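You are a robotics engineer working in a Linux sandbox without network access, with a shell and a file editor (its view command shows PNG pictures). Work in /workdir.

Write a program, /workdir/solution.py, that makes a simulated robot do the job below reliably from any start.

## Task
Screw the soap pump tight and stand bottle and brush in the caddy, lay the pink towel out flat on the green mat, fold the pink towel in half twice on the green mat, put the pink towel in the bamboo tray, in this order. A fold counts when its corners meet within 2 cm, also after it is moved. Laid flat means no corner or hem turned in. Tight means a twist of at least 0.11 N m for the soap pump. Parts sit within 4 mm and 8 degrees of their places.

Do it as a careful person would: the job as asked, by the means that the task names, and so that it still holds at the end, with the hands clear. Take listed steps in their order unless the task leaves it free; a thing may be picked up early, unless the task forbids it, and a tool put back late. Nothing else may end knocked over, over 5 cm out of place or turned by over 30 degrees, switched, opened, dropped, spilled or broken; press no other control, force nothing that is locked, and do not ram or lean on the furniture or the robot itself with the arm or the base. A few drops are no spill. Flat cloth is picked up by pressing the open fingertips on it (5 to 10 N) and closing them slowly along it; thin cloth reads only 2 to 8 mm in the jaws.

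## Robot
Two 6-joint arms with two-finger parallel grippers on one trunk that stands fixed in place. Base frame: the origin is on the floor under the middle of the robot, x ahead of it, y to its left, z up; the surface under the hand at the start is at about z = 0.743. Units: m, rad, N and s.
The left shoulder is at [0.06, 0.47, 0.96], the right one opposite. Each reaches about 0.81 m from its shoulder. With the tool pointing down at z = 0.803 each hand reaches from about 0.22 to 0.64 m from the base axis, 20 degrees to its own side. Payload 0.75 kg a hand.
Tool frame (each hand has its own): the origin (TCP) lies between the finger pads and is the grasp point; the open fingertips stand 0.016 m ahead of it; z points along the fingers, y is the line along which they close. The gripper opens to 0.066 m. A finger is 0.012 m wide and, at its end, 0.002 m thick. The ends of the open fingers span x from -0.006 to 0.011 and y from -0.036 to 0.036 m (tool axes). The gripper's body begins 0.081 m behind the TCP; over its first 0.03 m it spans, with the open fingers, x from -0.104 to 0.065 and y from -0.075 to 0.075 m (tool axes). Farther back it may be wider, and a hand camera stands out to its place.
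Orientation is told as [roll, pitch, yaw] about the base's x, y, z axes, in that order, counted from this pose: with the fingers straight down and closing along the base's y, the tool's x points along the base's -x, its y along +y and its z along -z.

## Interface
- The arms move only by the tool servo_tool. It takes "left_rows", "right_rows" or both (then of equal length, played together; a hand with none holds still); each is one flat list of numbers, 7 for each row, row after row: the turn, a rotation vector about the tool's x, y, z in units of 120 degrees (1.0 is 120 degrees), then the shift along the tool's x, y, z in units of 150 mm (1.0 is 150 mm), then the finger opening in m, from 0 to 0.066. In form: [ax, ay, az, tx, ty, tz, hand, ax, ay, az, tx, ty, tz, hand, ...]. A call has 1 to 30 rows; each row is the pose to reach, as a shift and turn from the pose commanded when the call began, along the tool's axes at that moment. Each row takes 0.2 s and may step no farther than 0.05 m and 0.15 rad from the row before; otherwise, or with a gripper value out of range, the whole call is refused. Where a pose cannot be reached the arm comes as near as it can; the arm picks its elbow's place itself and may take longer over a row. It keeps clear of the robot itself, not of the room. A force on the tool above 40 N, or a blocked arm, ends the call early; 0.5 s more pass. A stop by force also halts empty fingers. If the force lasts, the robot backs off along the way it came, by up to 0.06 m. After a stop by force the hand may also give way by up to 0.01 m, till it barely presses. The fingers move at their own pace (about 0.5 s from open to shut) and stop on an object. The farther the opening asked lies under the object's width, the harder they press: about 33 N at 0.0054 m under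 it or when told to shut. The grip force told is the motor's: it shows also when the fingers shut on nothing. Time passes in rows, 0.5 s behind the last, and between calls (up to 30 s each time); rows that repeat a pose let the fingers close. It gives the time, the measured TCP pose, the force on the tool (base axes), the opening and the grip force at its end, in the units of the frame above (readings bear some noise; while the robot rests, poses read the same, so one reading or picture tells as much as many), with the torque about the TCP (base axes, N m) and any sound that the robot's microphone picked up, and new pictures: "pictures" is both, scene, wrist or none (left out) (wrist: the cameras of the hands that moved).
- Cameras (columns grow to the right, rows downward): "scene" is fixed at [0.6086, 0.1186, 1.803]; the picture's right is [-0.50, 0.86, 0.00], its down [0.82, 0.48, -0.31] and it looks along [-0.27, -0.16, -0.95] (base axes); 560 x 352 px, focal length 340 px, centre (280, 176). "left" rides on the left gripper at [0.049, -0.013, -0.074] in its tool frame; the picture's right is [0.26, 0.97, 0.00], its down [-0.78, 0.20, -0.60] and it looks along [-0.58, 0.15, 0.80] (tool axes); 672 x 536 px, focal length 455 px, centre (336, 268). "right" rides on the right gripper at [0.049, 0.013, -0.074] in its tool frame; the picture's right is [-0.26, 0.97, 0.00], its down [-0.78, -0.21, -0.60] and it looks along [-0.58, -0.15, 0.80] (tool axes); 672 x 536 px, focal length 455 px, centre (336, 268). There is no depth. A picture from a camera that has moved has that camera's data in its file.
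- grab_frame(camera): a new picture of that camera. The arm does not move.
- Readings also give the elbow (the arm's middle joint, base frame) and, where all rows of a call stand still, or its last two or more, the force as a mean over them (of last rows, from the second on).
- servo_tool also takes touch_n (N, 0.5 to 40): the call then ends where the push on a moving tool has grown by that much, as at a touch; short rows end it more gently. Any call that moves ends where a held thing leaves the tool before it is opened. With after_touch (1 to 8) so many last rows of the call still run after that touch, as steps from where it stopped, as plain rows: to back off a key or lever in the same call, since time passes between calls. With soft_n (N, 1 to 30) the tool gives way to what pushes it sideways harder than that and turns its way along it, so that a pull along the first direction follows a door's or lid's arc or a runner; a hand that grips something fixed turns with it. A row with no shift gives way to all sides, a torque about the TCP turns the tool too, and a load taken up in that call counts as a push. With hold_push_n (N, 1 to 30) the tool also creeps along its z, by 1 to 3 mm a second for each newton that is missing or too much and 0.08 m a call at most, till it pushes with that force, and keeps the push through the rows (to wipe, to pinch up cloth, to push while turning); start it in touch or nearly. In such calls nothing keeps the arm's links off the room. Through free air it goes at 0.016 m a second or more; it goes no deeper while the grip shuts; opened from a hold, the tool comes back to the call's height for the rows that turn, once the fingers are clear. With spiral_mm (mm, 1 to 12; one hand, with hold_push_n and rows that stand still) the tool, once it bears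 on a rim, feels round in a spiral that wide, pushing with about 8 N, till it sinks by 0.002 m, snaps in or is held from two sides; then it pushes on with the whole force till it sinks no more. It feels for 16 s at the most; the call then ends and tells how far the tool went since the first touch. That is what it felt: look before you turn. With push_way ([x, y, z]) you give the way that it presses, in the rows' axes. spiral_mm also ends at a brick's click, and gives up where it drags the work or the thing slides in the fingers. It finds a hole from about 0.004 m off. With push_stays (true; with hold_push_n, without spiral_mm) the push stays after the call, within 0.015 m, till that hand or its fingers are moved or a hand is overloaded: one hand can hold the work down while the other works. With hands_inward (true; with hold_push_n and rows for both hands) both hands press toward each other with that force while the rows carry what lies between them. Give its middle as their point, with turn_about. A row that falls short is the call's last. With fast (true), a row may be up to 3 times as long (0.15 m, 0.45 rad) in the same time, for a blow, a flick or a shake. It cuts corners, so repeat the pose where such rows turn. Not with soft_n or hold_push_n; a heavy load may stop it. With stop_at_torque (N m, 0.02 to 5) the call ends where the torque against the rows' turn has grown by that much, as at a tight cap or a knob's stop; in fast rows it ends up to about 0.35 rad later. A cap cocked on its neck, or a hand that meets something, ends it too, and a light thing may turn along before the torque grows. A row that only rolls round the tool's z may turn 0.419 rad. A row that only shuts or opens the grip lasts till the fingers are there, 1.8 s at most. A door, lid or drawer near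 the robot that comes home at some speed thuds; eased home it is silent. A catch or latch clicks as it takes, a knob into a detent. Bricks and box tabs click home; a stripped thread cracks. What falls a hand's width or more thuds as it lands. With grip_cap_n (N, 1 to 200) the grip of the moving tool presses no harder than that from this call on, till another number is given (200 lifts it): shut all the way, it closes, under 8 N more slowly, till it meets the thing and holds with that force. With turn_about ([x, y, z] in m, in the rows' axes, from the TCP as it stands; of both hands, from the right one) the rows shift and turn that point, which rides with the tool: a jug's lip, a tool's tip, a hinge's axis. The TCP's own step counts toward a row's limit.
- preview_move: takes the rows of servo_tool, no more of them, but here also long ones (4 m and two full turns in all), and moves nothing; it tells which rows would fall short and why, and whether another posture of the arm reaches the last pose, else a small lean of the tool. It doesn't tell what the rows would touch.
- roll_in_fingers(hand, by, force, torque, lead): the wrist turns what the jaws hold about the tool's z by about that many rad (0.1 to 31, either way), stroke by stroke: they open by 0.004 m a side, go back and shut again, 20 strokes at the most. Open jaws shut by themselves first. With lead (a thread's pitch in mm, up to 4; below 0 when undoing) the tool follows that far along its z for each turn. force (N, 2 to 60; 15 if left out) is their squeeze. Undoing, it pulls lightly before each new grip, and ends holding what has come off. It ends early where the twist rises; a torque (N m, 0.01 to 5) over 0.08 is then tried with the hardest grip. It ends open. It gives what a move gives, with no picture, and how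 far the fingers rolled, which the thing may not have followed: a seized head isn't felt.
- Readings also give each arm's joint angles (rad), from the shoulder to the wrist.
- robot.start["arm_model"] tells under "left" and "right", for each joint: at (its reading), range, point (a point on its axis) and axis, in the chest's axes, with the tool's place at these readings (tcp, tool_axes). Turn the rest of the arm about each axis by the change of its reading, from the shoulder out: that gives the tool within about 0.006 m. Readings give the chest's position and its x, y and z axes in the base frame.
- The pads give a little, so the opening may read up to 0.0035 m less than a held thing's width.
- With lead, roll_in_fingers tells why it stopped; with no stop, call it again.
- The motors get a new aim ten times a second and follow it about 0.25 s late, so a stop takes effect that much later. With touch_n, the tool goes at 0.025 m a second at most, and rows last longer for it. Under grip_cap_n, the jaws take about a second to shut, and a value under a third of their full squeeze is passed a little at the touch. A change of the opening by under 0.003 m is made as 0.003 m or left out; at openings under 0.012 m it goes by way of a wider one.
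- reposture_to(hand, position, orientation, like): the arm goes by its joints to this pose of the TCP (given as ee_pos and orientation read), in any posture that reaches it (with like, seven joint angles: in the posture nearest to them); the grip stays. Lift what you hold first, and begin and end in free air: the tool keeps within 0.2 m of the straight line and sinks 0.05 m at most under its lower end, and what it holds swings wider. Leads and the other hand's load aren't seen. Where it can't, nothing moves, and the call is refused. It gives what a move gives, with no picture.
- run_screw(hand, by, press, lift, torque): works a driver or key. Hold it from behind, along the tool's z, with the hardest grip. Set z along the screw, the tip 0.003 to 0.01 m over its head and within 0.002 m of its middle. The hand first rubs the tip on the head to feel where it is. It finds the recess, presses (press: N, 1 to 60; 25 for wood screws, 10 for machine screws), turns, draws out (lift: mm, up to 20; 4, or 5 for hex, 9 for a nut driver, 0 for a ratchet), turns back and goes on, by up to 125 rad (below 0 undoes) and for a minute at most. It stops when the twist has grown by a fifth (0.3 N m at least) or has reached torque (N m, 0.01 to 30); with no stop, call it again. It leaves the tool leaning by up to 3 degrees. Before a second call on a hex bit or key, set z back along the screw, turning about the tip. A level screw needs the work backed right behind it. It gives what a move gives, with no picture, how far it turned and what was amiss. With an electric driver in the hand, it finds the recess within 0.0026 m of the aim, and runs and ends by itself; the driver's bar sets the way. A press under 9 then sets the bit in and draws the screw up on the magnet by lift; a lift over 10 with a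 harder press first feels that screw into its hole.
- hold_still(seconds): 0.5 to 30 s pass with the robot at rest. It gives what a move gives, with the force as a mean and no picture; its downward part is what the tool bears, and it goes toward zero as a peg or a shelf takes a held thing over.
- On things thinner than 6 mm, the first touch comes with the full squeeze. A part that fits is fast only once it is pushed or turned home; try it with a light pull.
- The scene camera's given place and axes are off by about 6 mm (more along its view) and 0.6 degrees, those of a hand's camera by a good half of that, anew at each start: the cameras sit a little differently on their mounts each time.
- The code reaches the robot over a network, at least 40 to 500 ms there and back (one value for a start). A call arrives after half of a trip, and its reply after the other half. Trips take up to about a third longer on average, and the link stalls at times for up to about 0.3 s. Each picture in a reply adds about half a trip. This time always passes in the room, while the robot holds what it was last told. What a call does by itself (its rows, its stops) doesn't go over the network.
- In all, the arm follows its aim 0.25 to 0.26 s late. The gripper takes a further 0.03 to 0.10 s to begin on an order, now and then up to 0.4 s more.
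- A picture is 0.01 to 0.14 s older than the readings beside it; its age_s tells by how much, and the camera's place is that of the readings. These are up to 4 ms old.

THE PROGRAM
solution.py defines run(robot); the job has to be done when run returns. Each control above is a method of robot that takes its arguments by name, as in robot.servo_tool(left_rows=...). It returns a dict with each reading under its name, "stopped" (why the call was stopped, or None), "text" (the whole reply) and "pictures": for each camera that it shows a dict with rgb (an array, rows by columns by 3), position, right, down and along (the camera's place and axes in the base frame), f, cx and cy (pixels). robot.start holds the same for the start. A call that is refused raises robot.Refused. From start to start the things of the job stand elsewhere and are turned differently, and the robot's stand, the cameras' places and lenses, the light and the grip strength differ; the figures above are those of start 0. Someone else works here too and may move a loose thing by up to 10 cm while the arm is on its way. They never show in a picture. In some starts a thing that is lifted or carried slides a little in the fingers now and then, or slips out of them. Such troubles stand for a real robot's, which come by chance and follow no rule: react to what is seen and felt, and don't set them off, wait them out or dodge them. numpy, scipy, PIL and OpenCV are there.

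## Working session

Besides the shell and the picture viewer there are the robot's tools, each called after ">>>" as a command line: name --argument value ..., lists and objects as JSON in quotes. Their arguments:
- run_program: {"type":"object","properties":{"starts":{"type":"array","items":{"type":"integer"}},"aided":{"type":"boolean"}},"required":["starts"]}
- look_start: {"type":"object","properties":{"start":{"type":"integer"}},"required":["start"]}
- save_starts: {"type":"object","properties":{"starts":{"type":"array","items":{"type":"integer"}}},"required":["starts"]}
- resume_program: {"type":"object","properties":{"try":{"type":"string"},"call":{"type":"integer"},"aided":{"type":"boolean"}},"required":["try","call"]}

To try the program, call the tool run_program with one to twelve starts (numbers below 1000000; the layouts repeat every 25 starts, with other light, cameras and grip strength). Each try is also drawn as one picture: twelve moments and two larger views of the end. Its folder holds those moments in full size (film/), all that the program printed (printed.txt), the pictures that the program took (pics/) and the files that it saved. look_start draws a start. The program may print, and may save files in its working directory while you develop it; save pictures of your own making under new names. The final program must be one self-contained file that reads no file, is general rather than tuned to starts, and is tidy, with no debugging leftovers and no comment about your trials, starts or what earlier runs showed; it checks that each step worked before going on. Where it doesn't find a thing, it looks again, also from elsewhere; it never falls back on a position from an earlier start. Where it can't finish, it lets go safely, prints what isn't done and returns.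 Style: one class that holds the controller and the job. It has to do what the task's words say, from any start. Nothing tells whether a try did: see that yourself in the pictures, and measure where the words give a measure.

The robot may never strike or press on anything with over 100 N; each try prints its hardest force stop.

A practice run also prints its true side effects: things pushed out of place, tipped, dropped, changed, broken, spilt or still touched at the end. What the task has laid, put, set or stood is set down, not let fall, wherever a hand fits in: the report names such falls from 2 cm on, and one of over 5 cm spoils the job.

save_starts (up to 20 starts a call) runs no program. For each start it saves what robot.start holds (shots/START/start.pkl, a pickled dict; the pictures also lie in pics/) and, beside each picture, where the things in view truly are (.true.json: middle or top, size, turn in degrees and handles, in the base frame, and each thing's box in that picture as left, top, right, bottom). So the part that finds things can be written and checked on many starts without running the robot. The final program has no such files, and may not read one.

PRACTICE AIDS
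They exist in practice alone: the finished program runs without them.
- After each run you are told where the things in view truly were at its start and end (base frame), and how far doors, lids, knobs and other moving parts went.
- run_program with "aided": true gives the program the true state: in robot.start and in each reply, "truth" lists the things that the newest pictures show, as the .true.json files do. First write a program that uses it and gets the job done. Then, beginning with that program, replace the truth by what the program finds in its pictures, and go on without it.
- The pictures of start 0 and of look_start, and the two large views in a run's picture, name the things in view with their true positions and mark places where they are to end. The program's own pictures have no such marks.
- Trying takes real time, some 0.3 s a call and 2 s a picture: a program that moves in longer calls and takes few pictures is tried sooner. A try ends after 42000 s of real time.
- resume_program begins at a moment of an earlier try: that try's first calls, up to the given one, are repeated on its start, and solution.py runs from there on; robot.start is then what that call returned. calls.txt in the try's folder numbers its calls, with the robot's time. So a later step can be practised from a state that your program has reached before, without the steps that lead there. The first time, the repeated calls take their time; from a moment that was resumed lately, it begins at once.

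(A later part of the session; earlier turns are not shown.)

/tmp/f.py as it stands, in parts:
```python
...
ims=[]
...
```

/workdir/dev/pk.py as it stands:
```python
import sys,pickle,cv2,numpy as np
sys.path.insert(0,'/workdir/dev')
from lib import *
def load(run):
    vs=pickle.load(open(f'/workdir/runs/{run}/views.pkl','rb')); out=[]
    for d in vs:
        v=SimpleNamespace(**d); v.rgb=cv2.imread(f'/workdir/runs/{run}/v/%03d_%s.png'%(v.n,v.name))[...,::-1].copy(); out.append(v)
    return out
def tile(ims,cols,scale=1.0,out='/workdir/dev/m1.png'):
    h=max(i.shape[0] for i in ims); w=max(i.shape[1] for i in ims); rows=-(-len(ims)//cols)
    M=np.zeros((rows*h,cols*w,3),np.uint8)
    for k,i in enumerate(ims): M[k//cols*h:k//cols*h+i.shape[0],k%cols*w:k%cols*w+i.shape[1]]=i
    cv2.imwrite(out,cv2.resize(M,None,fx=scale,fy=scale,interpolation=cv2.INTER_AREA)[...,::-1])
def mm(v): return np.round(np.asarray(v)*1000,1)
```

```bash
cd /workdir; cp -r dev/src /tmp/src_031; cp solution.py dev/final_031.py
```

```text
(no output)
```

>>> run_program --starts '[624,625,626,627,628,629,630,631,632,633,634,635]'

```text
start 624: the program ran to its end; ended at 106 s after 67 calls; force stops 0; side effects: none; picture: runs/031_start624/film.png
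truly, at the start (base frame, m): stone caddy middle [0.308, 0.333, 0.757], turned -87.0 degrees; soap bottle middle [0.494, 0.311, 0.794], turned 67.0 degrees; nail brush middle [0.317, 0.457, 0.773], turned -175.0 degrees; soap pump middle [0.513, 0.395, 0.753], turned -130.0 degrees; pink towel middle [0.578, -0.33, 0.767], its own corners [[0.568, -0.404, 0.743], [0.65, -0.347, 0.743], [0.613, -0.194, 0.743], [0.468, -0.317, 0.75]], 21% lying open; green mat top [0.38, -0.005, 0.743], turned -90.0 degrees; towel tray top [0.37, -0.395, 0.746], turned -90.0 degrees; bamboo tray middle [0.37, -0.395, 0.751], turned -90.0 degrees
truly, at the end (base frame, m): stone caddy middle [0.308, 0.333, 0.757], turned -87.0 degrees; soap bottle middle [0.309, 0.033, 0.797], turned 28.0 degrees; nail brush middle [0.317, 0.457, 0.773], turned -175.0 degrees; soap pump middle [0.513, 0.395, 0.753], turned -130.0 degrees; pink towel middle [0.578, -0.33, 0.767], its own corners [[0.568, -0.404, 0.743], [0.65, -0.347, 0.743], [0.613, -0.194, 0.743], [0.468, -0.317, 0.75]], 21% lying open; green mat top [0.38, -0.005, 0.743], turned -90.0 degrees; towel tray top [0.37, -0.395, 0.746], turned -90.0 degrees; bamboo tray middle [0.37, -0.395, 0.751], turned -90.0 degrees; teal t-shirt middle [0.437, 0.72, 0.742], its own corners (two of the hem, then the upper outer ends) [[0.205, 0.553, 0.742], [0.205, 0.886, 0.742], [0.551, 0.972, 0.743], [0.551, 0.467, 0.743]], the middle of its top edge [0.639, 0.72, 0.742], 100% lying open
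Attempt 1 to screw the soap pump tight failed: the left hand cannot reach [0.494 0.398 0.94 ].
Attempt 2 to screw the soap pump tight failed: the left hand cannot reach [0.517 0.393 0.94 ].
Attempt 3 to screw the soap pump tight failed: the left hand cannot reach [0.508 0.394 0.94 ].
Attempt 4 to screw the soap pump tight failed: the left hand cannot reach [0.508 0.395 0.94 ].
Stopped: 4 attempts have failed. Not done: screw the soap pump tight; stand the bottle in the caddy; stand the brush in the caddy; lay the towel out flat; fold the towel twice; put the towel in the tray.

start 625: the program ran to its end; ended at 1223 s after 605 calls; force stops 0; side effects: none; picture: runs/031_start625/film.png
truly, at the start (base frame, m): stone caddy middle [0.323, 0.336, 0.757], turned -95.0 degrees; soap bottle middle [0.481, 0.389, 0.794], turned 145.0 degrees; nail brush middle [0.439, 0.316, 0.773], turned -94.0 degrees; soap pump middle [0.336, 0.429, 0.753], turned 58.0 degrees; pink towel middle [0.608, -0.288, 0.766], its own corners [[0.627, -0.371, 0.743], [0.671, -0.278, 0.743], [0.59, -0.146, 0.743], [0.65, -0.344, 0.805]], 20% lying open; green mat top [0.38, -0.005, 0.743], turned -90.0 degrees; towel tray top [0.37, -0.395, 0.746], turned -90.0 degrees; bamboo tray middle [0.37, -0.395, 0.751], turned -90.0 degrees
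truly, at the end (base frame, m): stone caddy middle [0.323, 0.336, 0.757], turned -95.0 degrees; soap bottle middle [0.354, 0.333, 0.804], turned 32.0 degrees; nail brush middle [0.288, 0.338, 0.783], turned 46.0 degrees; soap pump middle [0.353, 0.328, 0.867], turned -4.0 degrees; pink towel middle [0.359, -0.381, 0.762], its own corners [[0.469, -0.437, 0.761], [0.468, -0.446, 0.767], [0.464, -0.44, 0.749], [0.463, -0.438, 0.756]], 24% lying open; green mat top [0.38, -0.005, 0.743], turned -90.0 degrees; towel tray top [0.37, -0.395, 0.746], turned -90.0 degrees; teal t-shirt middle [0.437, 0.72, 0.742], its own corners (two of the hem, then the upper outer ends) [[0.205, 0.553, 0.742], [0.205, 0.886, 0.742], [0.551, 0.972, 0.743], [0.551, 0.467, 0.743]], the middle of its top edge [0.639, 0.72, 0.742], 100% lying open; bamboo tray middle [0.37, -0.395, 0.751], turned -90.0 degrees
Attempt 1 to put the towel in the tray failed: the corners of the towel in the tray lie 27 mm apart.
Attempt 2 to lay the towel out flat failed: the towel's corners were not found.
The job is done.

start 626: the program ran to its end; ended at 918 s after 514 calls; force stops 0; side effects: none; picture: runs/031_start626/film.png
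truly, at the start (base frame, m): stone caddy middle [0.296, 0.326, 0.757], turned -91.0 degrees; soap bottle middle [0.643, 0.304, 0.794], turned 84.0 degrees; nail brush middle [0.384, 0.435, 0.773], turned -124.0 degrees; soap pump middle [0.527, 0.312, 0.753], turned -164.0 degrees; pink towel middle [0.669, -0.269, 0.766], its own corners [[0.662, -0.347, 0.743], [0.741, -0.283, 0.743], [0.706, -0.124, 0.743], [0.702, -0.325, 0.813]], 20% lying open; green mat top [0.38, -0.005, 0.743], turned -90.0 degrees; towel tray top [0.37, -0.395, 0.746], turned -90.0 degrees; bamboo tray middle [0.37, -0.395, 0.751], turned -90.0 degrees
truly, at the end (base frame, m): stone caddy middle [0.296, 0.326, 0.757], turned -91.0 degrees; soap bottle middle [0.325, 0.326, 0.804], turned -22.0 degrees; nail brush middle [0.261, 0.327, 0.783], turned -107.0 degrees; soap pump middle [0.325, 0.32, 0.867], turned -3.0 degrees; pink towel middle [0.358, -0.386, 0.758], its own corners [[0.461, -0.451, 0.755], [0.462, -0.458, 0.75], [0.459, -0.459, 0.767], [0.466, -0.445, 0.76]], 26% lying open; green mat top [0.38, -0.005, 0.743], turned -90.0 degrees; towel tray top [0.37, -0.395, 0.746], turned -90.0 degrees; teal t-shirt middle [0.437, 0.72, 0.742], its own corners (two of the hem, then the upper outer ends) [[0.205, 0.553, 0.742], [0.205, 0.886, 0.742], [0.551, 0.972, 0.743], [0.551, 0.467, 0.743]], the middle of its top edge [0.639, 0.72, 0.742], 100% lying open; bamboo tray middle [0.37, -0.395, 0.751], turned -90.0 degrees
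Attempt 1 to lay the towel out flat failed: the towel's corner could not be taken.
Attempt 2 to fold the towel twice failed: the corners of the folded towel lie 21 mm apart.
The job is done.

start 627: the program ran to its end; ended at 1578 s after 707 calls; force stops 0; side effects: none; picture: runs/031_start627/film.png
truly, at the start (base frame, m): stone caddy middle [0.318, 0.327, 0.757], turned -92.0 degrees; soap bottle middle [0.471, 0.311, 0.794], turned -99.0 degrees; nail brush middle [0.373, 0.416, 0.773], turned 129.0 degrees; soap pump middle [0.564, 0.314, 0.753], turned -39.0 degrees; pink towel middle [0.623, -0.268, 0.765], its own corners [[0.632, -0.345, 0.743], [0.689, -0.262, 0.743], [0.626, -0.123, 0.743], [0.663, -0.326, 0.806]], 21% lying open; green mat top [0.38, -0.005, 0.743], turned -90.0 degrees; towel tray top [0.37, -0.395, 0.746], turned -90.0 degrees; bamboo tray middle [0.37, -0.395, 0.751], turned -90.0 degrees
truly, at the end (base frame, m): stone caddy middle [0.318, 0.327, 0.757], turned -92.0 degrees; soap bottle middle [0.348, 0.325, 0.804], turned 157.0 degrees; nail brush middle [0.283, 0.328, 0.783], turned -151.0 degrees; soap pump middle [0.347, 0.32, 0.867], turned -7.0 degrees; pink towel middle [0.351, -0.383, 0.762], its own corners [[0.461, -0.439, 0.767], [0.458, -0.441, 0.755], [0.458, -0.444, 0.782], [0.457, -0.445, 0.77]], 24% lying open; green mat top [0.38, -0.005, 0.743], turned -90.0 degrees; towel tray top [0.37, -0.395, 0.746], turned -90.0 degrees; teal t-shirt middle [0.436, 0.72, 0.742], its own corners (two of the hem, then the upper outer ends) [[0.205, 0.553, 0.742], [0.205, 0.886, 0.742], [0.551, 0.972, 0.743], [0.551, 0.468, 0.743]], the middle of its top edge [0.639, 0.72, 0.742],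 100% lying open; bamboo tray middle [0.37, -0.395, 0.751], turned -90.0 degrees
Attempt 1 to put the towel in the tray failed: the corners of the towel in the tray lie 19 mm apart.
Attempt 2 to fold the towel twice failed: the corners of the folded towel lie 23 mm apart.
Attempt 3 to fold the towel twice failed: the corners of the first fold do not meet.
The job is done.

start 628: the program ran to its end; ended at 913 s after 519 calls; force stops 1, the hardest at 40 N; side effects: none; picture: runs/031_start628/film.png
truly, at the start (base frame, m): stone caddy middle [0.351, 0.332, 0.757], turned -110.0 degrees; soap bottle middle [0.636, 0.335, 0.794], turned -66.0 degrees; nail brush middle [0.465, 0.317, 0.773], turned 95.0 degrees; soap pump middle [0.538, 0.422, 0.753], turned -82.0 degrees; pink towel middle [0.644, -0.282, 0.765], its own corners [[0.685, -0.366, 0.743], [0.707, -0.257, 0.743], [0.628, -0.142, 0.743], [0.687, -0.354, 0.796]], 21% lying open; green mat top [0.43, -0.005, 0.743], turned -90.0 degrees; towel tray top [0.42, -0.395, 0.746], turned -90.0 degrees; bamboo tray middle [0.42, -0.395, 0.751], turned -90.0 degrees
truly, at the end (base frame, m): stone caddy middle [0.351, 0.332, 0.757], turned -110.0 degrees; soap bottle middle [0.379, 0.321, 0.804], turned -61.0 degrees; nail brush middle [0.317, 0.344, 0.783], turned -148.0 degrees; soap pump middle [0.377, 0.316, 0.867], turned -25.0 degrees; pink towel middle [0.403, -0.394, 0.763], its own corners [[0.513, -0.462, 0.76], [0.505, -0.462, 0.77], [0.503, -0.46, 0.78], [0.501, -0.469, 0.778]], 23% lying open; green mat top [0.43, -0.005, 0.743], turned -90.0 degrees; towel tray top [0.423, -0.409, 0.746], turned -94.0 degrees; bamboo tray middle [0.423, -0.409, 0.751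], turned -94.0 degrees; teal t-shirt middle [0.487, 0.72, 0.742], its own corners (two of the hem, then the upper outer ends) [[0.255, 0.553, 0.742], [0.255, 0.886, 0.742], [0.601, 0.972, 0.743], [0.601, 0.467, 0.743]], the middle of its top edge [0.689, 0.72, 0.742], 100% lying open
A hand met something and was stopped after 538 s.
Attempt 1 to put the towel in the tray failed: the corners of the towel in the tray lie 28 mm apart.
The job is done.

start 629: the program ran to its end; ended at 1562 s after 775 calls; force stops 0; side effects: none; picture: runs/031_start629/film.png
truly, at the start (base frame, m): stone caddy middle [0.452, 0.424, 0.757], turned -177.0 degrees; soap bottle middle [0.387, 0.31, 0.794], turned -93.0 degrees; nail brush middle [0.651, 0.266, 0.773], turned -64.0 degrees; soap pump middle [0.63, 0.415, 0.753], turned -33.0 degrees; pink towel middle [0.634, -0.274, 0.769], its own corners [[0.619, -0.348, 0.742], [0.701, -0.29, 0.743], [0.667, -0.14, 0.743], [0.673, -0.275, 0.807]], 18% lying open; green mat top [0.43, -0.005, 0.743], turned -90.0 degrees; towel tray top [0.42, -0.395, 0.746], turned -90.0 degrees; teal t-shirt middle [0.486, 0.72, 0.742], its own corners (two of the hem, then the upper outer ends) [[0.255, 0.553, 0.742], [0.255, 0.886, 0.742], [0.601, 0.972, 0.743], [0.601, 0.468, 0.743]], the middle of its top edge [0.689, 0.72, 0.742], 100% lying open; bamboo tray middle [0.42, -0.395, 0.751], turned -90.0 degrees; folded teal t-shirt middle [0.413, 1.117, 0.771], turned -89.0 degrees
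truly, at the end (base frame, m): stone caddy middle [0.451, 0.424, 0.757], turned -177.0 degrees; soap bottle middle [0.453, 0.394, 0.804], turned -86.0 degrees; nail brush middle [0.45, 0.46, 0.783], turned -107.0 degrees; soap pump middle [0.459, 0.394, 0.867], turned 93.0 degrees; pink towel middle [0.415, -0.383, 0.763], its own corners [[0.521, -0.439, 0.754], [0.516, -0.443, 0.749], [0.525, -0.44, 0.774], [0.523, -0.441, 0.759]], 24% lying open; green mat top [0.43, -0.005, 0.743], turned -90.0 degrees; towel tray top [0.42, -0.395, 0.746], turned -90.0 degrees; bamboo tray middle [0.42, -0.395, 0.751], turned -90.0 degrees; teal t-shirt middle [0.485, 0.722, 0.743], its own corners (two of the hem, then the upper outer ends) [[0.255, 0.553, 0.742], [0.255, 0.887, 0.742], [0.601, 0.972, 0.743], [0.574, 0.485, 0.741]], the middle of its top edge [0.688, 0.719, 0.742], 100% lying open
Attempt 1 to put the towel in the tray failed: the towel slipped from the fingers.
Attempt 2 to put the towel in the tray failed: the corners of the towel in the tray lie 20 mm apart.
Attempt 3 to fold the towel twice failed: the corners of the folded towel lie 19 mm apart.
The job is done.

start 630: the program ran to its end; ended at 1149 s after 613 calls; force stops 0; side effects: none; picture: runs/031_start630/film.png
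truly, at the start (base frame, m): stone caddy middle [0.284, 0.33, 0.757], turned -97.0 degrees; soap bottle middle [0.413, 0.376, 0.794], turned -164.0 degrees; nail brush middle [0.353, 0.48, 0.773], turned -92.0 degrees; soap pump middle [0.51, 0.29, 0.753], turned 64.0 degrees; pink towel middle [0.632, -0.25, 0.767], its own corners [[0.629, -0.329, 0.743], [0.698, -0.251, 0.743], [0.63, -0.104, 0.744], [0.694, -0.275, 0.799]], 20% lying open; green mat top [0.38, -0.005, 0.743], turned -90.0 degrees; towel tray top [0.37, -0.395, 0.746], turned -90.0 degrees
truly, at the end (base frame, m): stone caddy middle [0.284, 0.33, 0.757], turned -97.0 degrees; soap bottle middle [0.314, 0.327, 0.804], turned 77.0 degrees; nail brush middle [0.249, 0.334, 0.783], turned -104.0 degrees; soap pump middle [0.313, 0.321, 0.867], turned -8.0 degrees; pink towel middle [0.361, -0.38, 0.762], its own corners [[0.457, -0.456, 0.749], [0.459, -0.454, 0.755], [0.462, -0.456, 0.761], [0.461, -0.451, 0.775]], 24% lying open; green mat top [0.38, -0.005, 0.743], turned -90.0 degrees; towel tray top [0.37, -0.395, 0.746], turned -90.0 degrees; teal t-shirt middle [0.436, 0.72, 0.742], its own corners (two of the hem, then the upper outer ends) [[0.205, 0.553, 0.742], [0.205, 0.886, 0.742], [0.551, 0.972, 0.743], [0.551, 0.468, 0.743]], the middle of its top edge [0.639, 0.72, 0.742], 100% lying open; bamboo tray middle [0.37, -0.395, 0.751], turned -90.0 degrees
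Attempt 1 to stand the brush in the caddy failed: the caddy with the bottle is not where it was.
Attempt 1 to fold the towel twice failed: the corners of the folded towel lie 29 mm apart.
Attempt 2 to lay the towel out flat failed: the towel's corner could not be taken.
The job is done.

start 631: the program ran to its end; ended at 879 s after 423 calls; force stops 0; side effects: none; picture: runs/031_start631/film.png
truly, at the start (base frame, m): stone caddy middle [0.283, 0.34, 0.757], turned -65.0 degrees; soap bottle middle [0.561, 0.325, 0.794], turned -143.0 degrees; nail brush middle [0.466, 0.305, 0.773], turned 9.0 degrees; soap pump middle [0.465, 0.382, 0.753], turned -140.0 degrees; pink towel middle [0.605, -0.322, 0.765], its own corners [[0.577, -0.397, 0.743], [0.674, -0.341, 0.743], [0.676, -0.194, 0.743], [0.582, -0.399, 0.8]], 20% lying open; green mat top [0.38, -0.005, 0.743], turned -90.0 degrees; towel tray top [0.37, -0.395, 0.746], turned -90.0 degrees; bamboo tray middle [0.37, -0.395, 0.751], turned -90.0 degrees
truly, at the end (base frame, m): stone caddy middle [0.284, 0.34, 0.757], turned -65.0 degrees; soap bottle middle [0.311, 0.352, 0.804], turned 140.0 degrees; nail brush middle [0.251, 0.324, 0.783], turned 52.0 degrees; soap pump middle [0.313, 0.347, 0.867], turned 24.0 degrees; pink towel middle [0.356, -0.385, 0.764], its own corners [[0.465, -0.455, 0.761], [0.455, -0.454, 0.779], [0.448, -0.456, 0.755], [0.45, -0.452, 0.76]], 23% lying open; green mat top [0.38, -0.005, 0.743], turned -90.0 degrees; towel tray top [0.37, -0.395, 0.746], turned -90.0 degrees; bamboo tray middle [0.37, -0.395, 0.751], turned -90.0 degrees; teal t-shirt middle [0.437, 0.72, 0.742], its own corners (two of the hem, then the upper outer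 ends) [[0.205, 0.553, 0.742], [0.205, 0.886, 0.742], [0.551, 0.972, 0.743], [0.551, 0.467, 0.743]], the middle of its top edge [0.639, 0.72, 0.742], 100% lying open
The job is done.

start 632: the program ran to its end; ended at 651 s after 331 calls; force stops 0; side effects: none; picture: runs/031_start632/film.png
truly, at the start (base frame, m): stone caddy middle [0.318, 0.373, 0.757], turned -94.0 degrees; soap bottle middle [0.557, 0.359, 0.794], turned -137.0 degrees; nail brush middle [0.5, 0.467, 0.773], turned -123.0 degrees; soap pump middle [0.278, 0.465, 0.753], turned -59.0 degrees; pink towel middle [0.621, -0.244, 0.769], its own corners [[0.607, -0.316, 0.743], [0.688, -0.258, 0.743], [0.65, -0.104, 0.743], [0.645, -0.299, 0.805]], 19% lying open; green mat top [0.38, 0.045, 0.743], turned -90.0 degrees; towel tray top [0.37, -0.345, 0.746], turned -90.0 degrees; bamboo tray middle [0.37, -0.345, 0.751], turned -90.0 degrees
truly, at the end (base frame, m): stone caddy middle [0.319, 0.373, 0.757], turned -94.0 degrees; soap bottle middle [0.349, 0.371, 0.804], turned 109.0 degrees; nail brush middle [0.283, 0.374, 0.783], turned -127.0 degrees; soap pump middle [0.348, 0.366, 0.867], turned -6.0 degrees; pink towel middle [0.357, -0.333, 0.762], its own corners [[0.467, -0.385, 0.782], [0.467, -0.394, 0.768], [0.467, -0.392, 0.762], [0.467, -0.385, 0.755]], 25% lying open; green mat top [0.38, 0.045, 0.743], turned -90.0 degrees; towel tray top [0.37, -0.346, 0.746], turned -90.0 degrees; teal t-shirt middle [0.437, 0.77, 0.742], its own corners (two of the hem, then the upper outer ends) [[0.205, 0.603, 0.742], [0.205, 0.936, 0.742], [0.552, 1.022, 0.743], [0.551, 0.517, 0.743]], the middle of its top edge [0.639, 0.77, 0.742], 100% lying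 open; bamboo tray middle [0.37, -0.346, 0.751], turned -90.0 degrees
The job is done.

start 633: the program ran to its end; ended at 899 s after 463 calls; force stops 0; side effects: none; picture: runs/031_start633/film.png
truly, at the start (base frame, m): stone caddy middle [0.291, 0.32, 0.757], turned -91.0 degrees; soap bottle middle [0.432, 0.364, 0.794], turned 61.0 degrees; nail brush middle [0.235, 0.408, 0.773], turned -165.0 degrees; soap pump middle [0.649, 0.261, 0.753], turned 78.0 degrees; pink towel middle [0.618, -0.274, 0.768], its own corners [[0.625, -0.35, 0.743], [0.683, -0.265, 0.743], [0.605, -0.134, 0.743], [0.668, -0.305, 0.811]], 18% lying open; green mat top [0.38, -0.005, 0.743], turned -90.0 degrees; towel tray top [0.37, -0.395, 0.746], turned -90.0 degrees; bamboo tray middle [0.37, -0.395, 0.751], turned -90.0 degrees
truly, at the end (base frame, m): stone caddy middle [0.291, 0.32, 0.757], turned -91.0 degrees; soap bottle middle [0.321, 0.32, 0.804], turned -50.0 degrees; nail brush middle [0.254, 0.32, 0.783], turned -155.0 degrees; soap pump middle [0.321, 0.314, 0.867], turned -4.0 degrees; pink towel middle [0.358, -0.386, 0.761], its own corners [[0.468, -0.447, 0.749], [0.466, -0.447, 0.762], [0.469, -0.439, 0.766], [0.467, -0.435, 0.773]], 24% lying open; green mat top [0.38, -0.005, 0.743], turned -90.0 degrees; towel tray top [0.37, -0.395, 0.746], turned -90.0 degrees; teal t-shirt middle [0.436, 0.72, 0.742], its own corners (two of the hem, then the upper outer ends) [[0.205, 0.553, 0.742], [0.205, 0.886, 0.742], [0.551, 0.972, 0.743], [0.551, 0.468, 0.743]], the middle of its top edge [0.639, 0.72, 0.742], 100% lying open; bamboo tray middle [0.37, -0.395, 0.751], turned -90.0 degrees
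Attempt 1 to fold the towel twice failed: the corners of the folded towel lie 18 mm apart.
The job is done.

start 634: the program ran to its end; ended at 74 s after 58 calls; force stops 0; side effects: none; picture: runs/031_start634/film.png
truly, at the start (base frame, m): stone caddy middle [0.294, 0.362, 0.757], turned -110.0 degrees; soap bottle middle [0.428, 0.371, 0.794], turned -100.0 degrees; nail brush middle [0.642, 0.382, 0.773], turned -155.0 degrees; soap pump middle [0.524, 0.304, 0.753], turned 122.0 degrees; pink towel middle [0.593, -0.275, 0.765], its own corners [[0.622, -0.346, 0.743], [0.662, -0.253, 0.743], [0.585, -0.125, 0.743], [0.643, -0.32, 0.799]], 21% lying open; green mat top [0.38, -0.005, 0.743], turned -90.0 degrees; towel tray top [0.37, -0.395, 0.746], turned -90.0 degrees; bamboo tray middle [0.37, -0.395, 0.751], turned -90.0 degrees
truly, at the end (base frame, m): stone caddy middle [0.294, 0.362, 0.757], turned -110.0 degrees; soap bottle middle [0.428, 0.371, 0.794], turned -100.0 degrees; nail brush middle [0.642, 0.382, 0.773], turned -155.0 degrees; soap pump middle [0.524, 0.304, 0.753], turned 122.0 degrees; pink towel middle [0.593, -0.275, 0.765], its own corners [[0.622, -0.346, 0.743], [0.662, -0.253, 0.743], [0.585, -0.125, 0.743], [0.643, -0.32, 0.799]], 21% lying open; green mat top [0.38, -0.005, 0.743], turned -90.0 degrees; towel tray top [0.37, -0.395, 0.746], turned -90.0 degrees; teal t-shirt middle [0.437, 0.72, 0.742], its own corners (two of the hem, then the upper outer ends) [[0.205, 0.553, 0.742], [0.205, 0.886, 0.742], [0.551, 0.972, 0.743], [0.551, 0.467, 0.743]], the middle of its top edge [0.639, 0.72, 0.742], 100% lying open; bamboo tray middle [0.37, -0.395, 0.751], turned -90.0 degrees
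Attempt 1 to screw the soap pump tight failed: the green mat is not in view.
Attempt 2 to screw the soap pump tight failed: the green mat is not in view.
Stopped: 2 attempts have failed. Not done: screw the soap pump tight; stand the bottle in the caddy; stand the brush in the caddy; lay the towel out flat; fold the towel twice; put the towel in the tray.

start 635: the program ran to its end; ended at 517 s after 326 calls; force stops 0; side effects: none; picture: runs/031_start635/film.png
truly, at the start (base frame, m): stone caddy middle [0.296, 0.337, 0.757], turned -92.0 degrees; soap bottle middle [0.631, 0.277, 0.794], turned -26.0 degrees; nail brush middle [0.258, 0.416, 0.773], turned -39.0 degrees; soap pump middle [0.398, 0.43, 0.753], turned -7.0 degrees; pink towel middle [0.569, -0.306, 0.768], its own corners [[0.572, -0.383, 0.743], [0.639, -0.308, 0.743], [0.582, -0.166, 0.743], [0.482, -0.275, 0.816]], 19% lying open; green mat top [0.38, -0.005, 0.743], turned -90.0 degrees; towel tray top [0.37, -0.395, 0.746], turned -90.0 degrees; bamboo tray middle [0.37, -0.395, 0.751], turned -90.0 degrees
truly, at the end (base frame, m): stone caddy middle [0.297, 0.337, 0.757], turned -92.0 degrees; soap bottle middle [0.327, 0.336, 0.804], turned -122.0 degrees; nail brush middle [0.261, 0.338, 0.783], turned 46.0 degrees; soap pump middle [0.327, 0.33, 0.867], turned -1.0 degrees; pink towel middle [0.36, -0.386, 0.761], its own corners [[0.458, -0.455, 0.785], [0.468, -0.451, 0.77], [0.465, -0.454, 0.765], [0.46, -0.45, 0.756]], 25% lying open; green mat top [0.38, -0.005, 0.743], turned -90.0 degrees; towel tray top [0.37, -0.395, 0.746], turned -90.0 degrees; bamboo tray middle [0.37, -0.395, 0.751], turned -90.0 degrees; teal t-shirt middle [0.437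, 0.72, 0.742], its own corners (two of the hem, then the upper outer ends) [[0.205, 0.553, 0.742], [0.205, 0.886, 0.742], [0.551, 0.972, 0.743], [0.551, 0.467, 0.743]], the middle of its top edge [0.639, 0.72, 0.742], 100% lying open
The job is done.
```

```bash
cd /workdir
ls runs/031_start624 runs/031_start624/pics runs/031_start634/pics; cat runs/031_start624/calls.txt | tail -42
```

```text
runs/031_start624:
calls.txt
film
film.png
pics
printed.txt
solution.py

runs/031_start624/pics:
000_left.json
000_left.png
000_right.json
000_right.png
000_scene.json
000_scene.png
006_left.json
006_left.png
007_right.json
007_right.png
009_left.json
009_left.png
010_right.json
010_right.png
013_left.json
013_left.png
014_right.json
014_right.png
017_left.json
017_left.png
018_right.json
018_right.png
021_left.json
021_left.png
022_right.json
022_right.png
025_scene.json
025_scene.png
026_scene.json
026_scene.png
028_left.json
028_left.png
032_left.json
032_left.png
034_left.json
034_left.png
038_left.json
038_left.png
055_left.json
055_left.png
059_left.json
059_left.png
062_left.json
062_left.png
066_left.json
066_left.png
068_left.json
068_left.png
072_left.json
072_left.png
075_left.json
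075_left.png

runs/031_start634/pics:
000_left.json
000_left.png
000_right.json
000_right.png
000_scene.json
000_scene.png
006_left.json
006_left.png
007_right.json
007_right.png
009_left.json
009_left.png
010_right.json
010_right.png
013_left.json
013_left.png
014_right.json
014_right.png
016_left.json
016_left.png
017_right.json
017_right.png
020_left.json
020_left.png
021_right.json
021_right.png
024_scene.json
024_scene.png
037_left.json
037_left.png
038_right.json
038_right.png
040_left.json
040_left.png
041_right.json
041_right.png
044_left.json
044_left.png
045_right.json
045_right.png
047_left.json
047_left.png
048_right.json
048_right.png
051_left.json
051_left.png
052_right.json
052_right.png
055_scene.json
055_scene.png
26 41.5 s grab_frame
27 42.6 s servo_tool
28 42.9 s grab_frame
29 44.0 s servo_tool
30 45.9 s servo_tool
31 46.2 s grab_frame
32 47.3 s servo_tool
33 48.2 s servo_tool
34 49.2 s servo_tool
35 50.2 s servo_tool
36 51.2 s servo_tool
37 54.2 s servo_tool
38 58.4 s servo_tool
39 59.3 s servo_tool
40 60.6 s servo_tool
41 62.4 s servo_tool
42 63.9 s servo_tool
43 65.1 s servo_tool
44 68.3 s servo_tool
45 68.5 s grab_frame
46 70.7 s servo_tool
47 73.6 s servo_tool
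48 73.9 s grab_frame
49 77.0 s servo_tool
50 77.2 s grab_frame
51 79.6 s servo_tool
52 82.5 s servo_tool
53 82.7 s grab_frame
54 85.8 s servo_tool
55 86.1 s grab_frame
56 88.4 s servo_tool
57 91.1 s servo_tool
58 91.3 s grab_frame
59 94.5 s servo_tool
60 94.7 s grab_frame
61 97.1 s servo_tool
62 98.4 s servo_tool
63 99.4 s servo_tool
64 102.0 s servo_tool
65 103.3 s servo_tool
66 104.3 s servo_tool
67 105.4 s servo_tool
```

```bash
cd /workdir; cat > /tmp/w1.py <<'E'
import sys,glob; sys.path.insert(0,'/workdir/dev')
from pk import *
run=sys.argv[1]; ims=[]
for n in sys.argv[2].split(','):
    for p in sorted(glob.glob(f'/workdir/runs/{run}/pics/%03d_*.png'%int(n))):
        im=cv2.imread(p)[...,::-1].copy()
        if 'scene' in p: im=cv2.resize(im,None,fx=1.2,fy=1.2)
        cv2.putText(im,p.split('/')[-1][:-4],(5,25),0,.8,(255,255,0),2); ims.append(im)
tile(ims,int(sys.argv[3]),float(sys.argv[4]))
E
python3 /tmp/w1.py 031_start634 0,6,24 3 0.8; cp dev/m1.png dev/m2.png;  python3 /tmp/w1.py 031_start624 26,55,59,62,66,68 3 0.8
```

```text
(no output)
```

View /workdir/dev/m2.png

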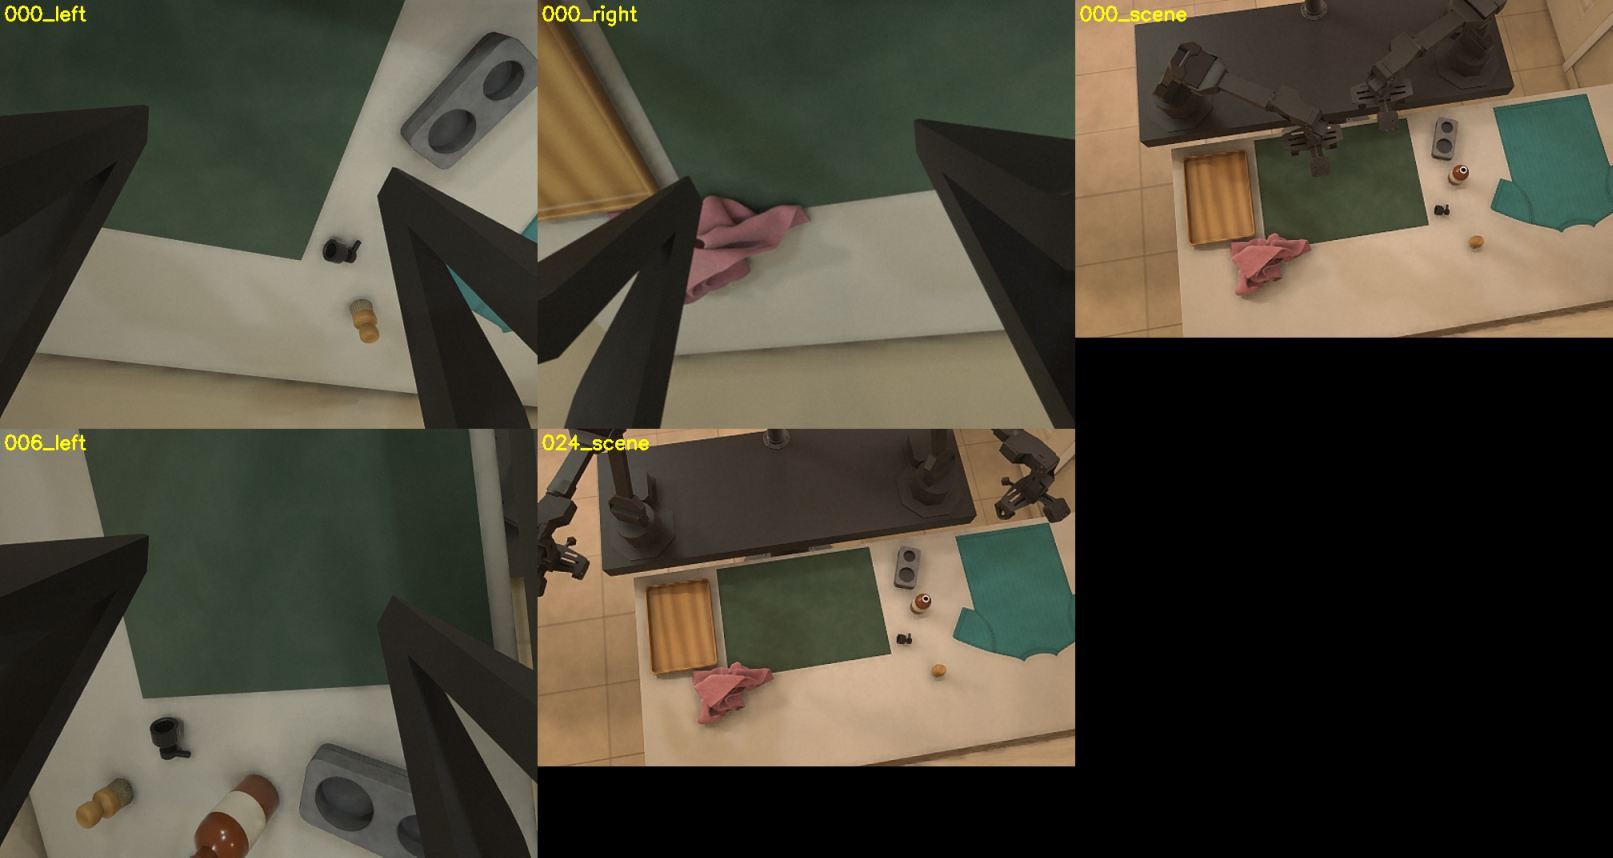

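View /workdir/dev/m1.png

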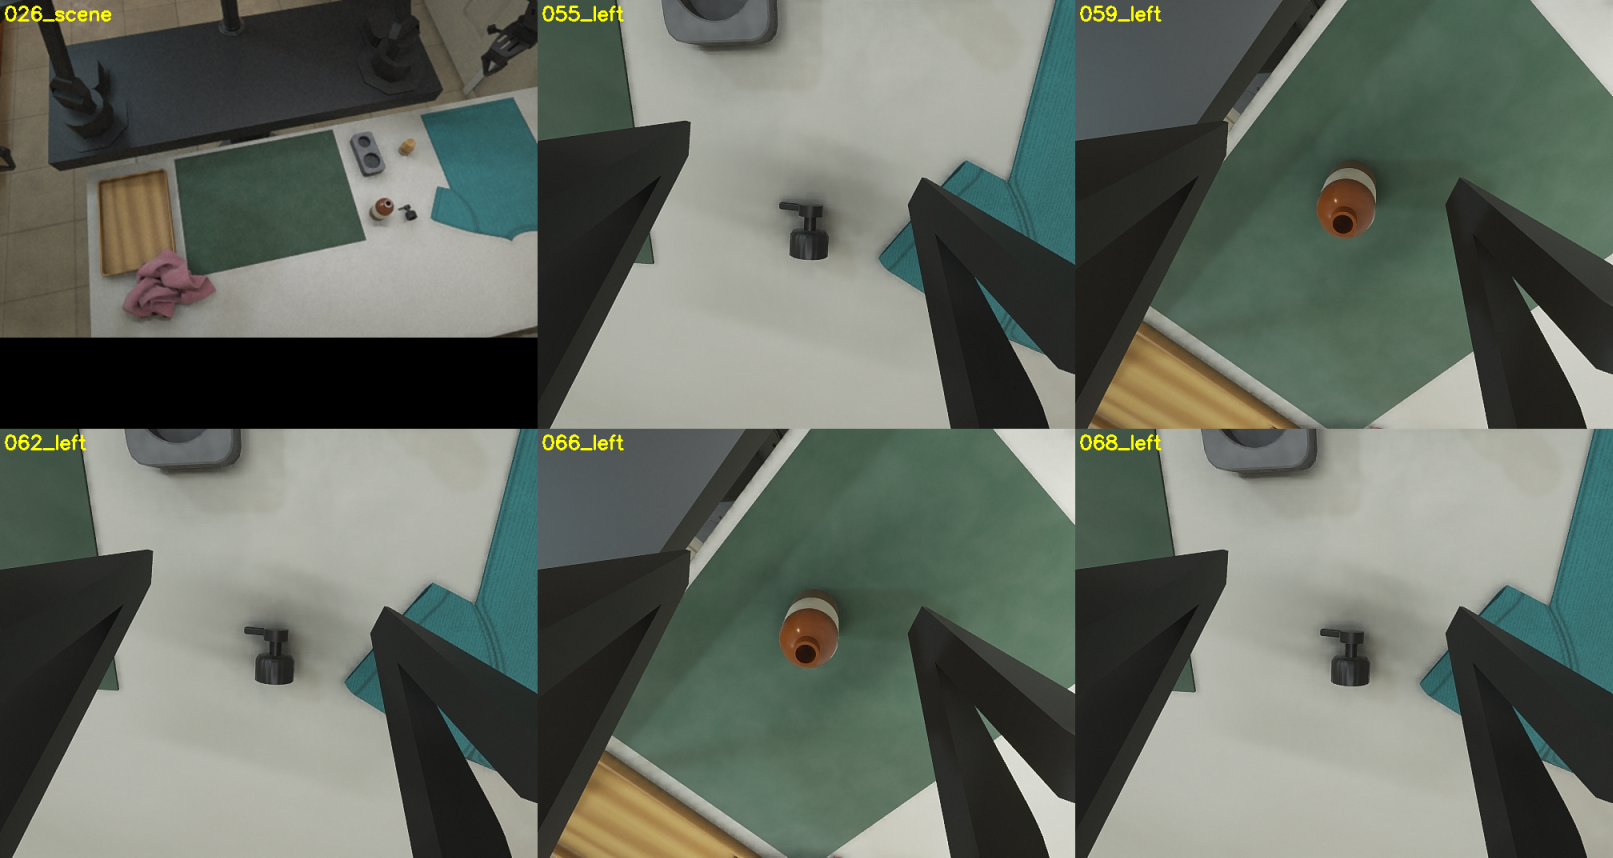

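>>> save_starts --starts '[700,701,702,703,704,705,706,707,708,709,710,711,712,713,714,715,716,717,718,719]'

```text
shots/700: start.pkl, pics/000_scene.true.json, pics/000_right.true.json, pics/000_left.true.json
shots/701: start.pkl, pics/000_scene.true.json, pics/000_right.true.json, pics/000_left.true.json
shots/702: start.pkl, pics/000_scene.true.json, pics/000_right.true.json, pics/000_left.true.json
shots/703: start.pkl, pics/000_scene.true.json, pics/000_right.true.json, pics/000_left.true.json
shots/704: start.pkl, pics/000_scene.true.json, pics/000_right.true.json, pics/000_left.true.json
shots/705: start.pkl, pics/000_scene.true.json, pics/000_right.true.json, pics/000_left.true.json
shots/706: start.pkl, pics/000_scene.true.json, pics/000_right.true.json, pics/000_left.true.json
shots/707: start.pkl, pics/000_scene.true.json, pics/000_right.true.json, pics/000_left.true.json
shots/708: start.pkl, pics/000_scene.true.json, pics/000_right.true.json, pics/000_left.true.json
shots/709: start.pkl, pics/000_scene.true.json, pics/000_right.true.json, pics/000_left.true.json
shots/710: start.pkl, pics/000_scene.true.json, pics/000_right.true.json, pics/000_left.true.json
shots/711: start.pkl, pics/000_scene.true.json, pics/000_right.true.json, pics/000_left.true.json
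shots/712: start.pkl, pics/000_scene.true.json, pics/000_right.true.json, pics/000_left.true.json
shots/713: start.pkl, pics/000_scene.true.json, pics/000_right.true.json, pics/000_left.true.json
shots/714: start.pkl, pics/000_scene.true.json, pics/000_right.true.json, pics/000_left.true.json
shots/715: start.pkl, pics/000_scene.true.json, pics/000_right.true.json, pics/000_left.true.json
shots/716: start.pkl, pics/000_scene.true.json, pics/000_right.true.json, pics/000_left.true.json
shots/717: start.pkl, pics/000_scene.true.json, pics/000_right.true.json, pics/000_left.true.json
shots/718: start.pkl, pics/000_scene.true.json, pics/000_right.true.json, pics/000_left.true.json
shots/719: start.pkl, pics/000_scene.true.json, pics/000_right.true.json, pics/000_left.true.json
```

>>> save_starts --starts '[720,721,722,723,724,725,726,727,728,729,730,731,732,733,734,735,736,737,738,739]'

```text
shots/720: start.pkl, pics/000_scene.true.json, pics/000_right.true.json, pics/000_left.true.json
shots/721: start.pkl, pics/000_scene.true.json, pics/000_right.true.json, pics/000_left.true.json
shots/722: start.pkl, pics/000_scene.true.json, pics/000_right.true.json, pics/000_left.true.json
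shots/723: start.pkl, pics/000_scene.true.json, pics/000_right.true.json, pics/000_left.true.json
shots/724: start.pkl, pics/000_scene.true.json, pics/000_right.true.json, pics/000_left.true.json
shots/725: start.pkl, pics/000_scene.true.json, pics/000_right.true.json, pics/000_left.true.json
shots/726: start.pkl, pics/000_scene.true.json, pics/000_right.true.json, pics/000_left.true.json
shots/727: start.pkl, pics/000_scene.true.json, pics/000_right.true.json, pics/000_left.true.json
shots/728: start.pkl, pics/000_scene.true.json, pics/000_right.true.json, pics/000_left.true.json
shots/729: start.pkl, pics/000_scene.true.json, pics/000_right.true.json, pics/000_left.true.json
shots/730: start.pkl, pics/000_scene.true.json, pics/000_right.true.json, pics/000_left.true.json
shots/731: start.pkl, pics/000_scene.true.json, pics/000_right.true.json, pics/000_left.true.json
shots/732: start.pkl, pics/000_scene.true.json, pics/000_right.true.json, pics/000_left.true.json
shots/733: start.pkl, pics/000_scene.true.json, pics/000_right.true.json, pics/000_left.true.json
shots/734: start.pkl, pics/000_scene.true.json, pics/000_right.true.json, pics/000_left.true.json
shots/735: start.pkl, pics/000_scene.true.json, pics/000_right.true.json, pics/000_left.true.json
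shots/736: start.pkl, pics/000_scene.true.json, pics/000_right.true.json, pics/000_left.true.json
shots/737: start.pkl, pics/000_scene.true.json, pics/000_right.true.json, pics/000_left.true.json
shots/738: start.pkl, pics/000_scene.true.json, pics/000_right.true.json, pics/000_left.true.json
shots/739: start.pkl, pics/000_scene.true.json, pics/000_right.true.json, pics/000_left.true.json
```

>>> save_starts --starts '[740,741,742,743,744,745,746,747,748,749,750,751,752,753,754,755,756,757,758,759]'

```text
shots/740: start.pkl, pics/000_scene.true.json, pics/000_right.true.json, pics/000_left.true.json
shots/741: start.pkl, pics/000_scene.true.json, pics/000_right.true.json, pics/000_left.true.json
shots/742: start.pkl, pics/000_scene.true.json, pics/000_right.true.json, pics/000_left.true.json
shots/743: start.pkl, pics/000_scene.true.json, pics/000_right.true.json, pics/000_left.true.json
shots/744: start.pkl, pics/000_scene.true.json, pics/000_right.true.json, pics/000_left.true.json
shots/745: start.pkl, pics/000_scene.true.json, pics/000_right.true.json, pics/000_left.true.json
shots/746: start.pkl, pics/000_scene.true.json, pics/000_right.true.json, pics/000_left.true.json
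shots/747: start.pkl, pics/000_scene.true.json, pics/000_right.true.json, pics/000_left.true.json
shots/748: start.pkl, pics/000_scene.true.json, pics/000_right.true.json, pics/000_left.true.json
shots/749: start.pkl, pics/000_scene.true.json, pics/000_right.true.json, pics/000_left.true.json
shots/750: start.pkl, pics/000_scene.true.json, pics/000_right.true.json, pics/000_left.true.json
shots/751: start.pkl, pics/000_scene.true.json, pics/000_right.true.json, pics/000_left.true.json
shots/752: start.pkl, pics/000_scene.true.json, pics/000_right.true.json, pics/000_left.true.json
shots/753: start.pkl, pics/000_scene.true.json, pics/000_right.true.json, pics/000_left.true.json
shots/754: start.pkl, pics/000_scene.true.json, pics/000_right.true.json, pics/000_left.true.json
shots/755: start.pkl, pics/000_scene.true.json, pics/000_right.true.json, pics/000_left.true.json
shots/756: start.pkl, pics/000_scene.true.json, pics/000_right.true.json, pics/000_left.true.json
shots/757: start.pkl, pics/000_scene.true.json, pics/000_right.true.json, pics/000_left.true.json
shots/758: start.pkl, pics/000_scene.true.json, pics/000_right.true.json, pics/000_left.true.json
shots/759: start.pkl, pics/000_scene.true.json, pics/000_right.true.json, pics/000_left.true.json
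```

>>> save_starts --starts '[760,761,762,763,764,765,766,767,768,769,770,771,772,773,774,775,776,777,778,779]'

```text
shots/760: start.pkl, pics/000_scene.true.json, pics/000_right.true.json, pics/000_left.true.json
shots/761: start.pkl, pics/000_scene.true.json, pics/000_right.true.json, pics/000_left.true.json
shots/762: start.pkl, pics/000_scene.true.json, pics/000_right.true.json, pics/000_left.true.json
shots/763: start.pkl, pics/000_scene.true.json, pics/000_right.true.json, pics/000_left.true.json
shots/764: start.pkl, pics/000_scene.true.json, pics/000_right.true.json, pics/000_left.true.json
shots/765: start.pkl, pics/000_scene.true.json, pics/000_right.true.json, pics/000_left.true.json
shots/766: start.pkl, pics/000_scene.true.json, pics/000_right.true.json, pics/000_left.true.json
shots/767: start.pkl, pics/000_scene.true.json, pics/000_right.true.json, pics/000_left.true.json
shots/768: start.pkl, pics/000_scene.true.json, pics/000_right.true.json, pics/000_left.true.json
shots/769: start.pkl, pics/000_scene.true.json, pics/000_right.true.json, pics/000_left.true.json
shots/770: start.pkl, pics/000_scene.true.json, pics/000_right.true.json, pics/000_left.true.json
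shots/771: start.pkl, pics/000_scene.true.json, pics/000_right.true.json, pics/000_left.true.json
shots/772: start.pkl, pics/000_scene.true.json, pics/000_right.true.json, pics/000_left.true.json
shots/773: start.pkl, pics/000_scene.true.json, pics/000_right.true.json, pics/000_left.true.json
shots/774: start.pkl, pics/000_scene.true.json, pics/000_right.true.json, pics/000_left.true.json
shots/775: start.pkl, pics/000_scene.true.json, pics/000_right.true.json, pics/000_left.true.json
shots/776: start.pkl, pics/000_scene.true.json, pics/000_right.true.json, pics/000_left.true.json
shots/777: start.pkl, pics/000_scene.true.json, pics/000_right.true.json, pics/000_left.true.json
shots/778: start.pkl, pics/000_scene.true.json, pics/000_right.true.json, pics/000_left.true.json
shots/779: start.pkl, pics/000_scene.true.json, pics/000_right.true.json, pics/000_left.true.json
```

>>> save_starts --starts '[780,781,782,783,784,785,786,787,788,789,790,791,792,793,794,795,796,797,624,634]'

```text
shots/780: start.pkl, pics/000_scene.true.json, pics/000_right.true.json, pics/000_left.true.json
shots/781: start.pkl, pics/000_scene.true.json, pics/000_right.true.json, pics/000_left.true.json
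shots/782: start.pkl, pics/000_scene.true.json, pics/000_right.true.json, pics/000_left.true.json
shots/783: start.pkl, pics/000_scene.true.json, pics/000_right.true.json, pics/000_left.true.json
shots/784: start.pkl, pics/000_scene.true.json, pics/000_right.true.json, pics/000_left.true.json
shots/785: start.pkl, pics/000_scene.true.json, pics/000_right.true.json, pics/000_left.true.json
shots/786: start.pkl, pics/000_scene.true.json, pics/000_right.true.json, pics/000_left.true.json
shots/787: start.pkl, pics/000_scene.true.json, pics/000_right.true.json, pics/000_left.true.json
shots/788: start.pkl, pics/000_scene.true.json, pics/000_right.true.json, pics/000_left.true.json
shots/789: start.pkl, pics/000_scene.true.json, pics/000_right.true.json, pics/000_left.true.json
shots/790: start.pkl, pics/000_scene.true.json, pics/000_right.true.json, pics/000_left.true.json
shots/791: start.pkl, pics/000_scene.true.json, pics/000_right.true.json, pics/000_left.true.json
shots/792: start.pkl, pics/000_scene.true.json, pics/000_right.true.json, pics/000_left.true.json
shots/793: start.pkl, pics/000_scene.true.json, pics/000_right.true.json, pics/000_left.true.json
shots/794: start.pkl, pics/000_scene.true.json, pics/000_right.true.json, pics/000_left.true.json
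shots/795: start.pkl, pics/000_scene.true.json, pics/000_right.true.json, pics/000_left.true.json
shots/796: start.pkl, pics/000_scene.true.json, pics/000_right.true.json, pics/000_left.true.json
shots/797: start.pkl, pics/000_scene.true.json, pics/000_right.true.json, pics/000_left.true.json
shots/624: start.pkl, pics/000_scene.true.json, pics/000_right.true.json, pics/000_left.true.json
shots/634: start.pkl, pics/000_scene.true.json, pics/000_right.true.json, pics/000_left.true.json
```

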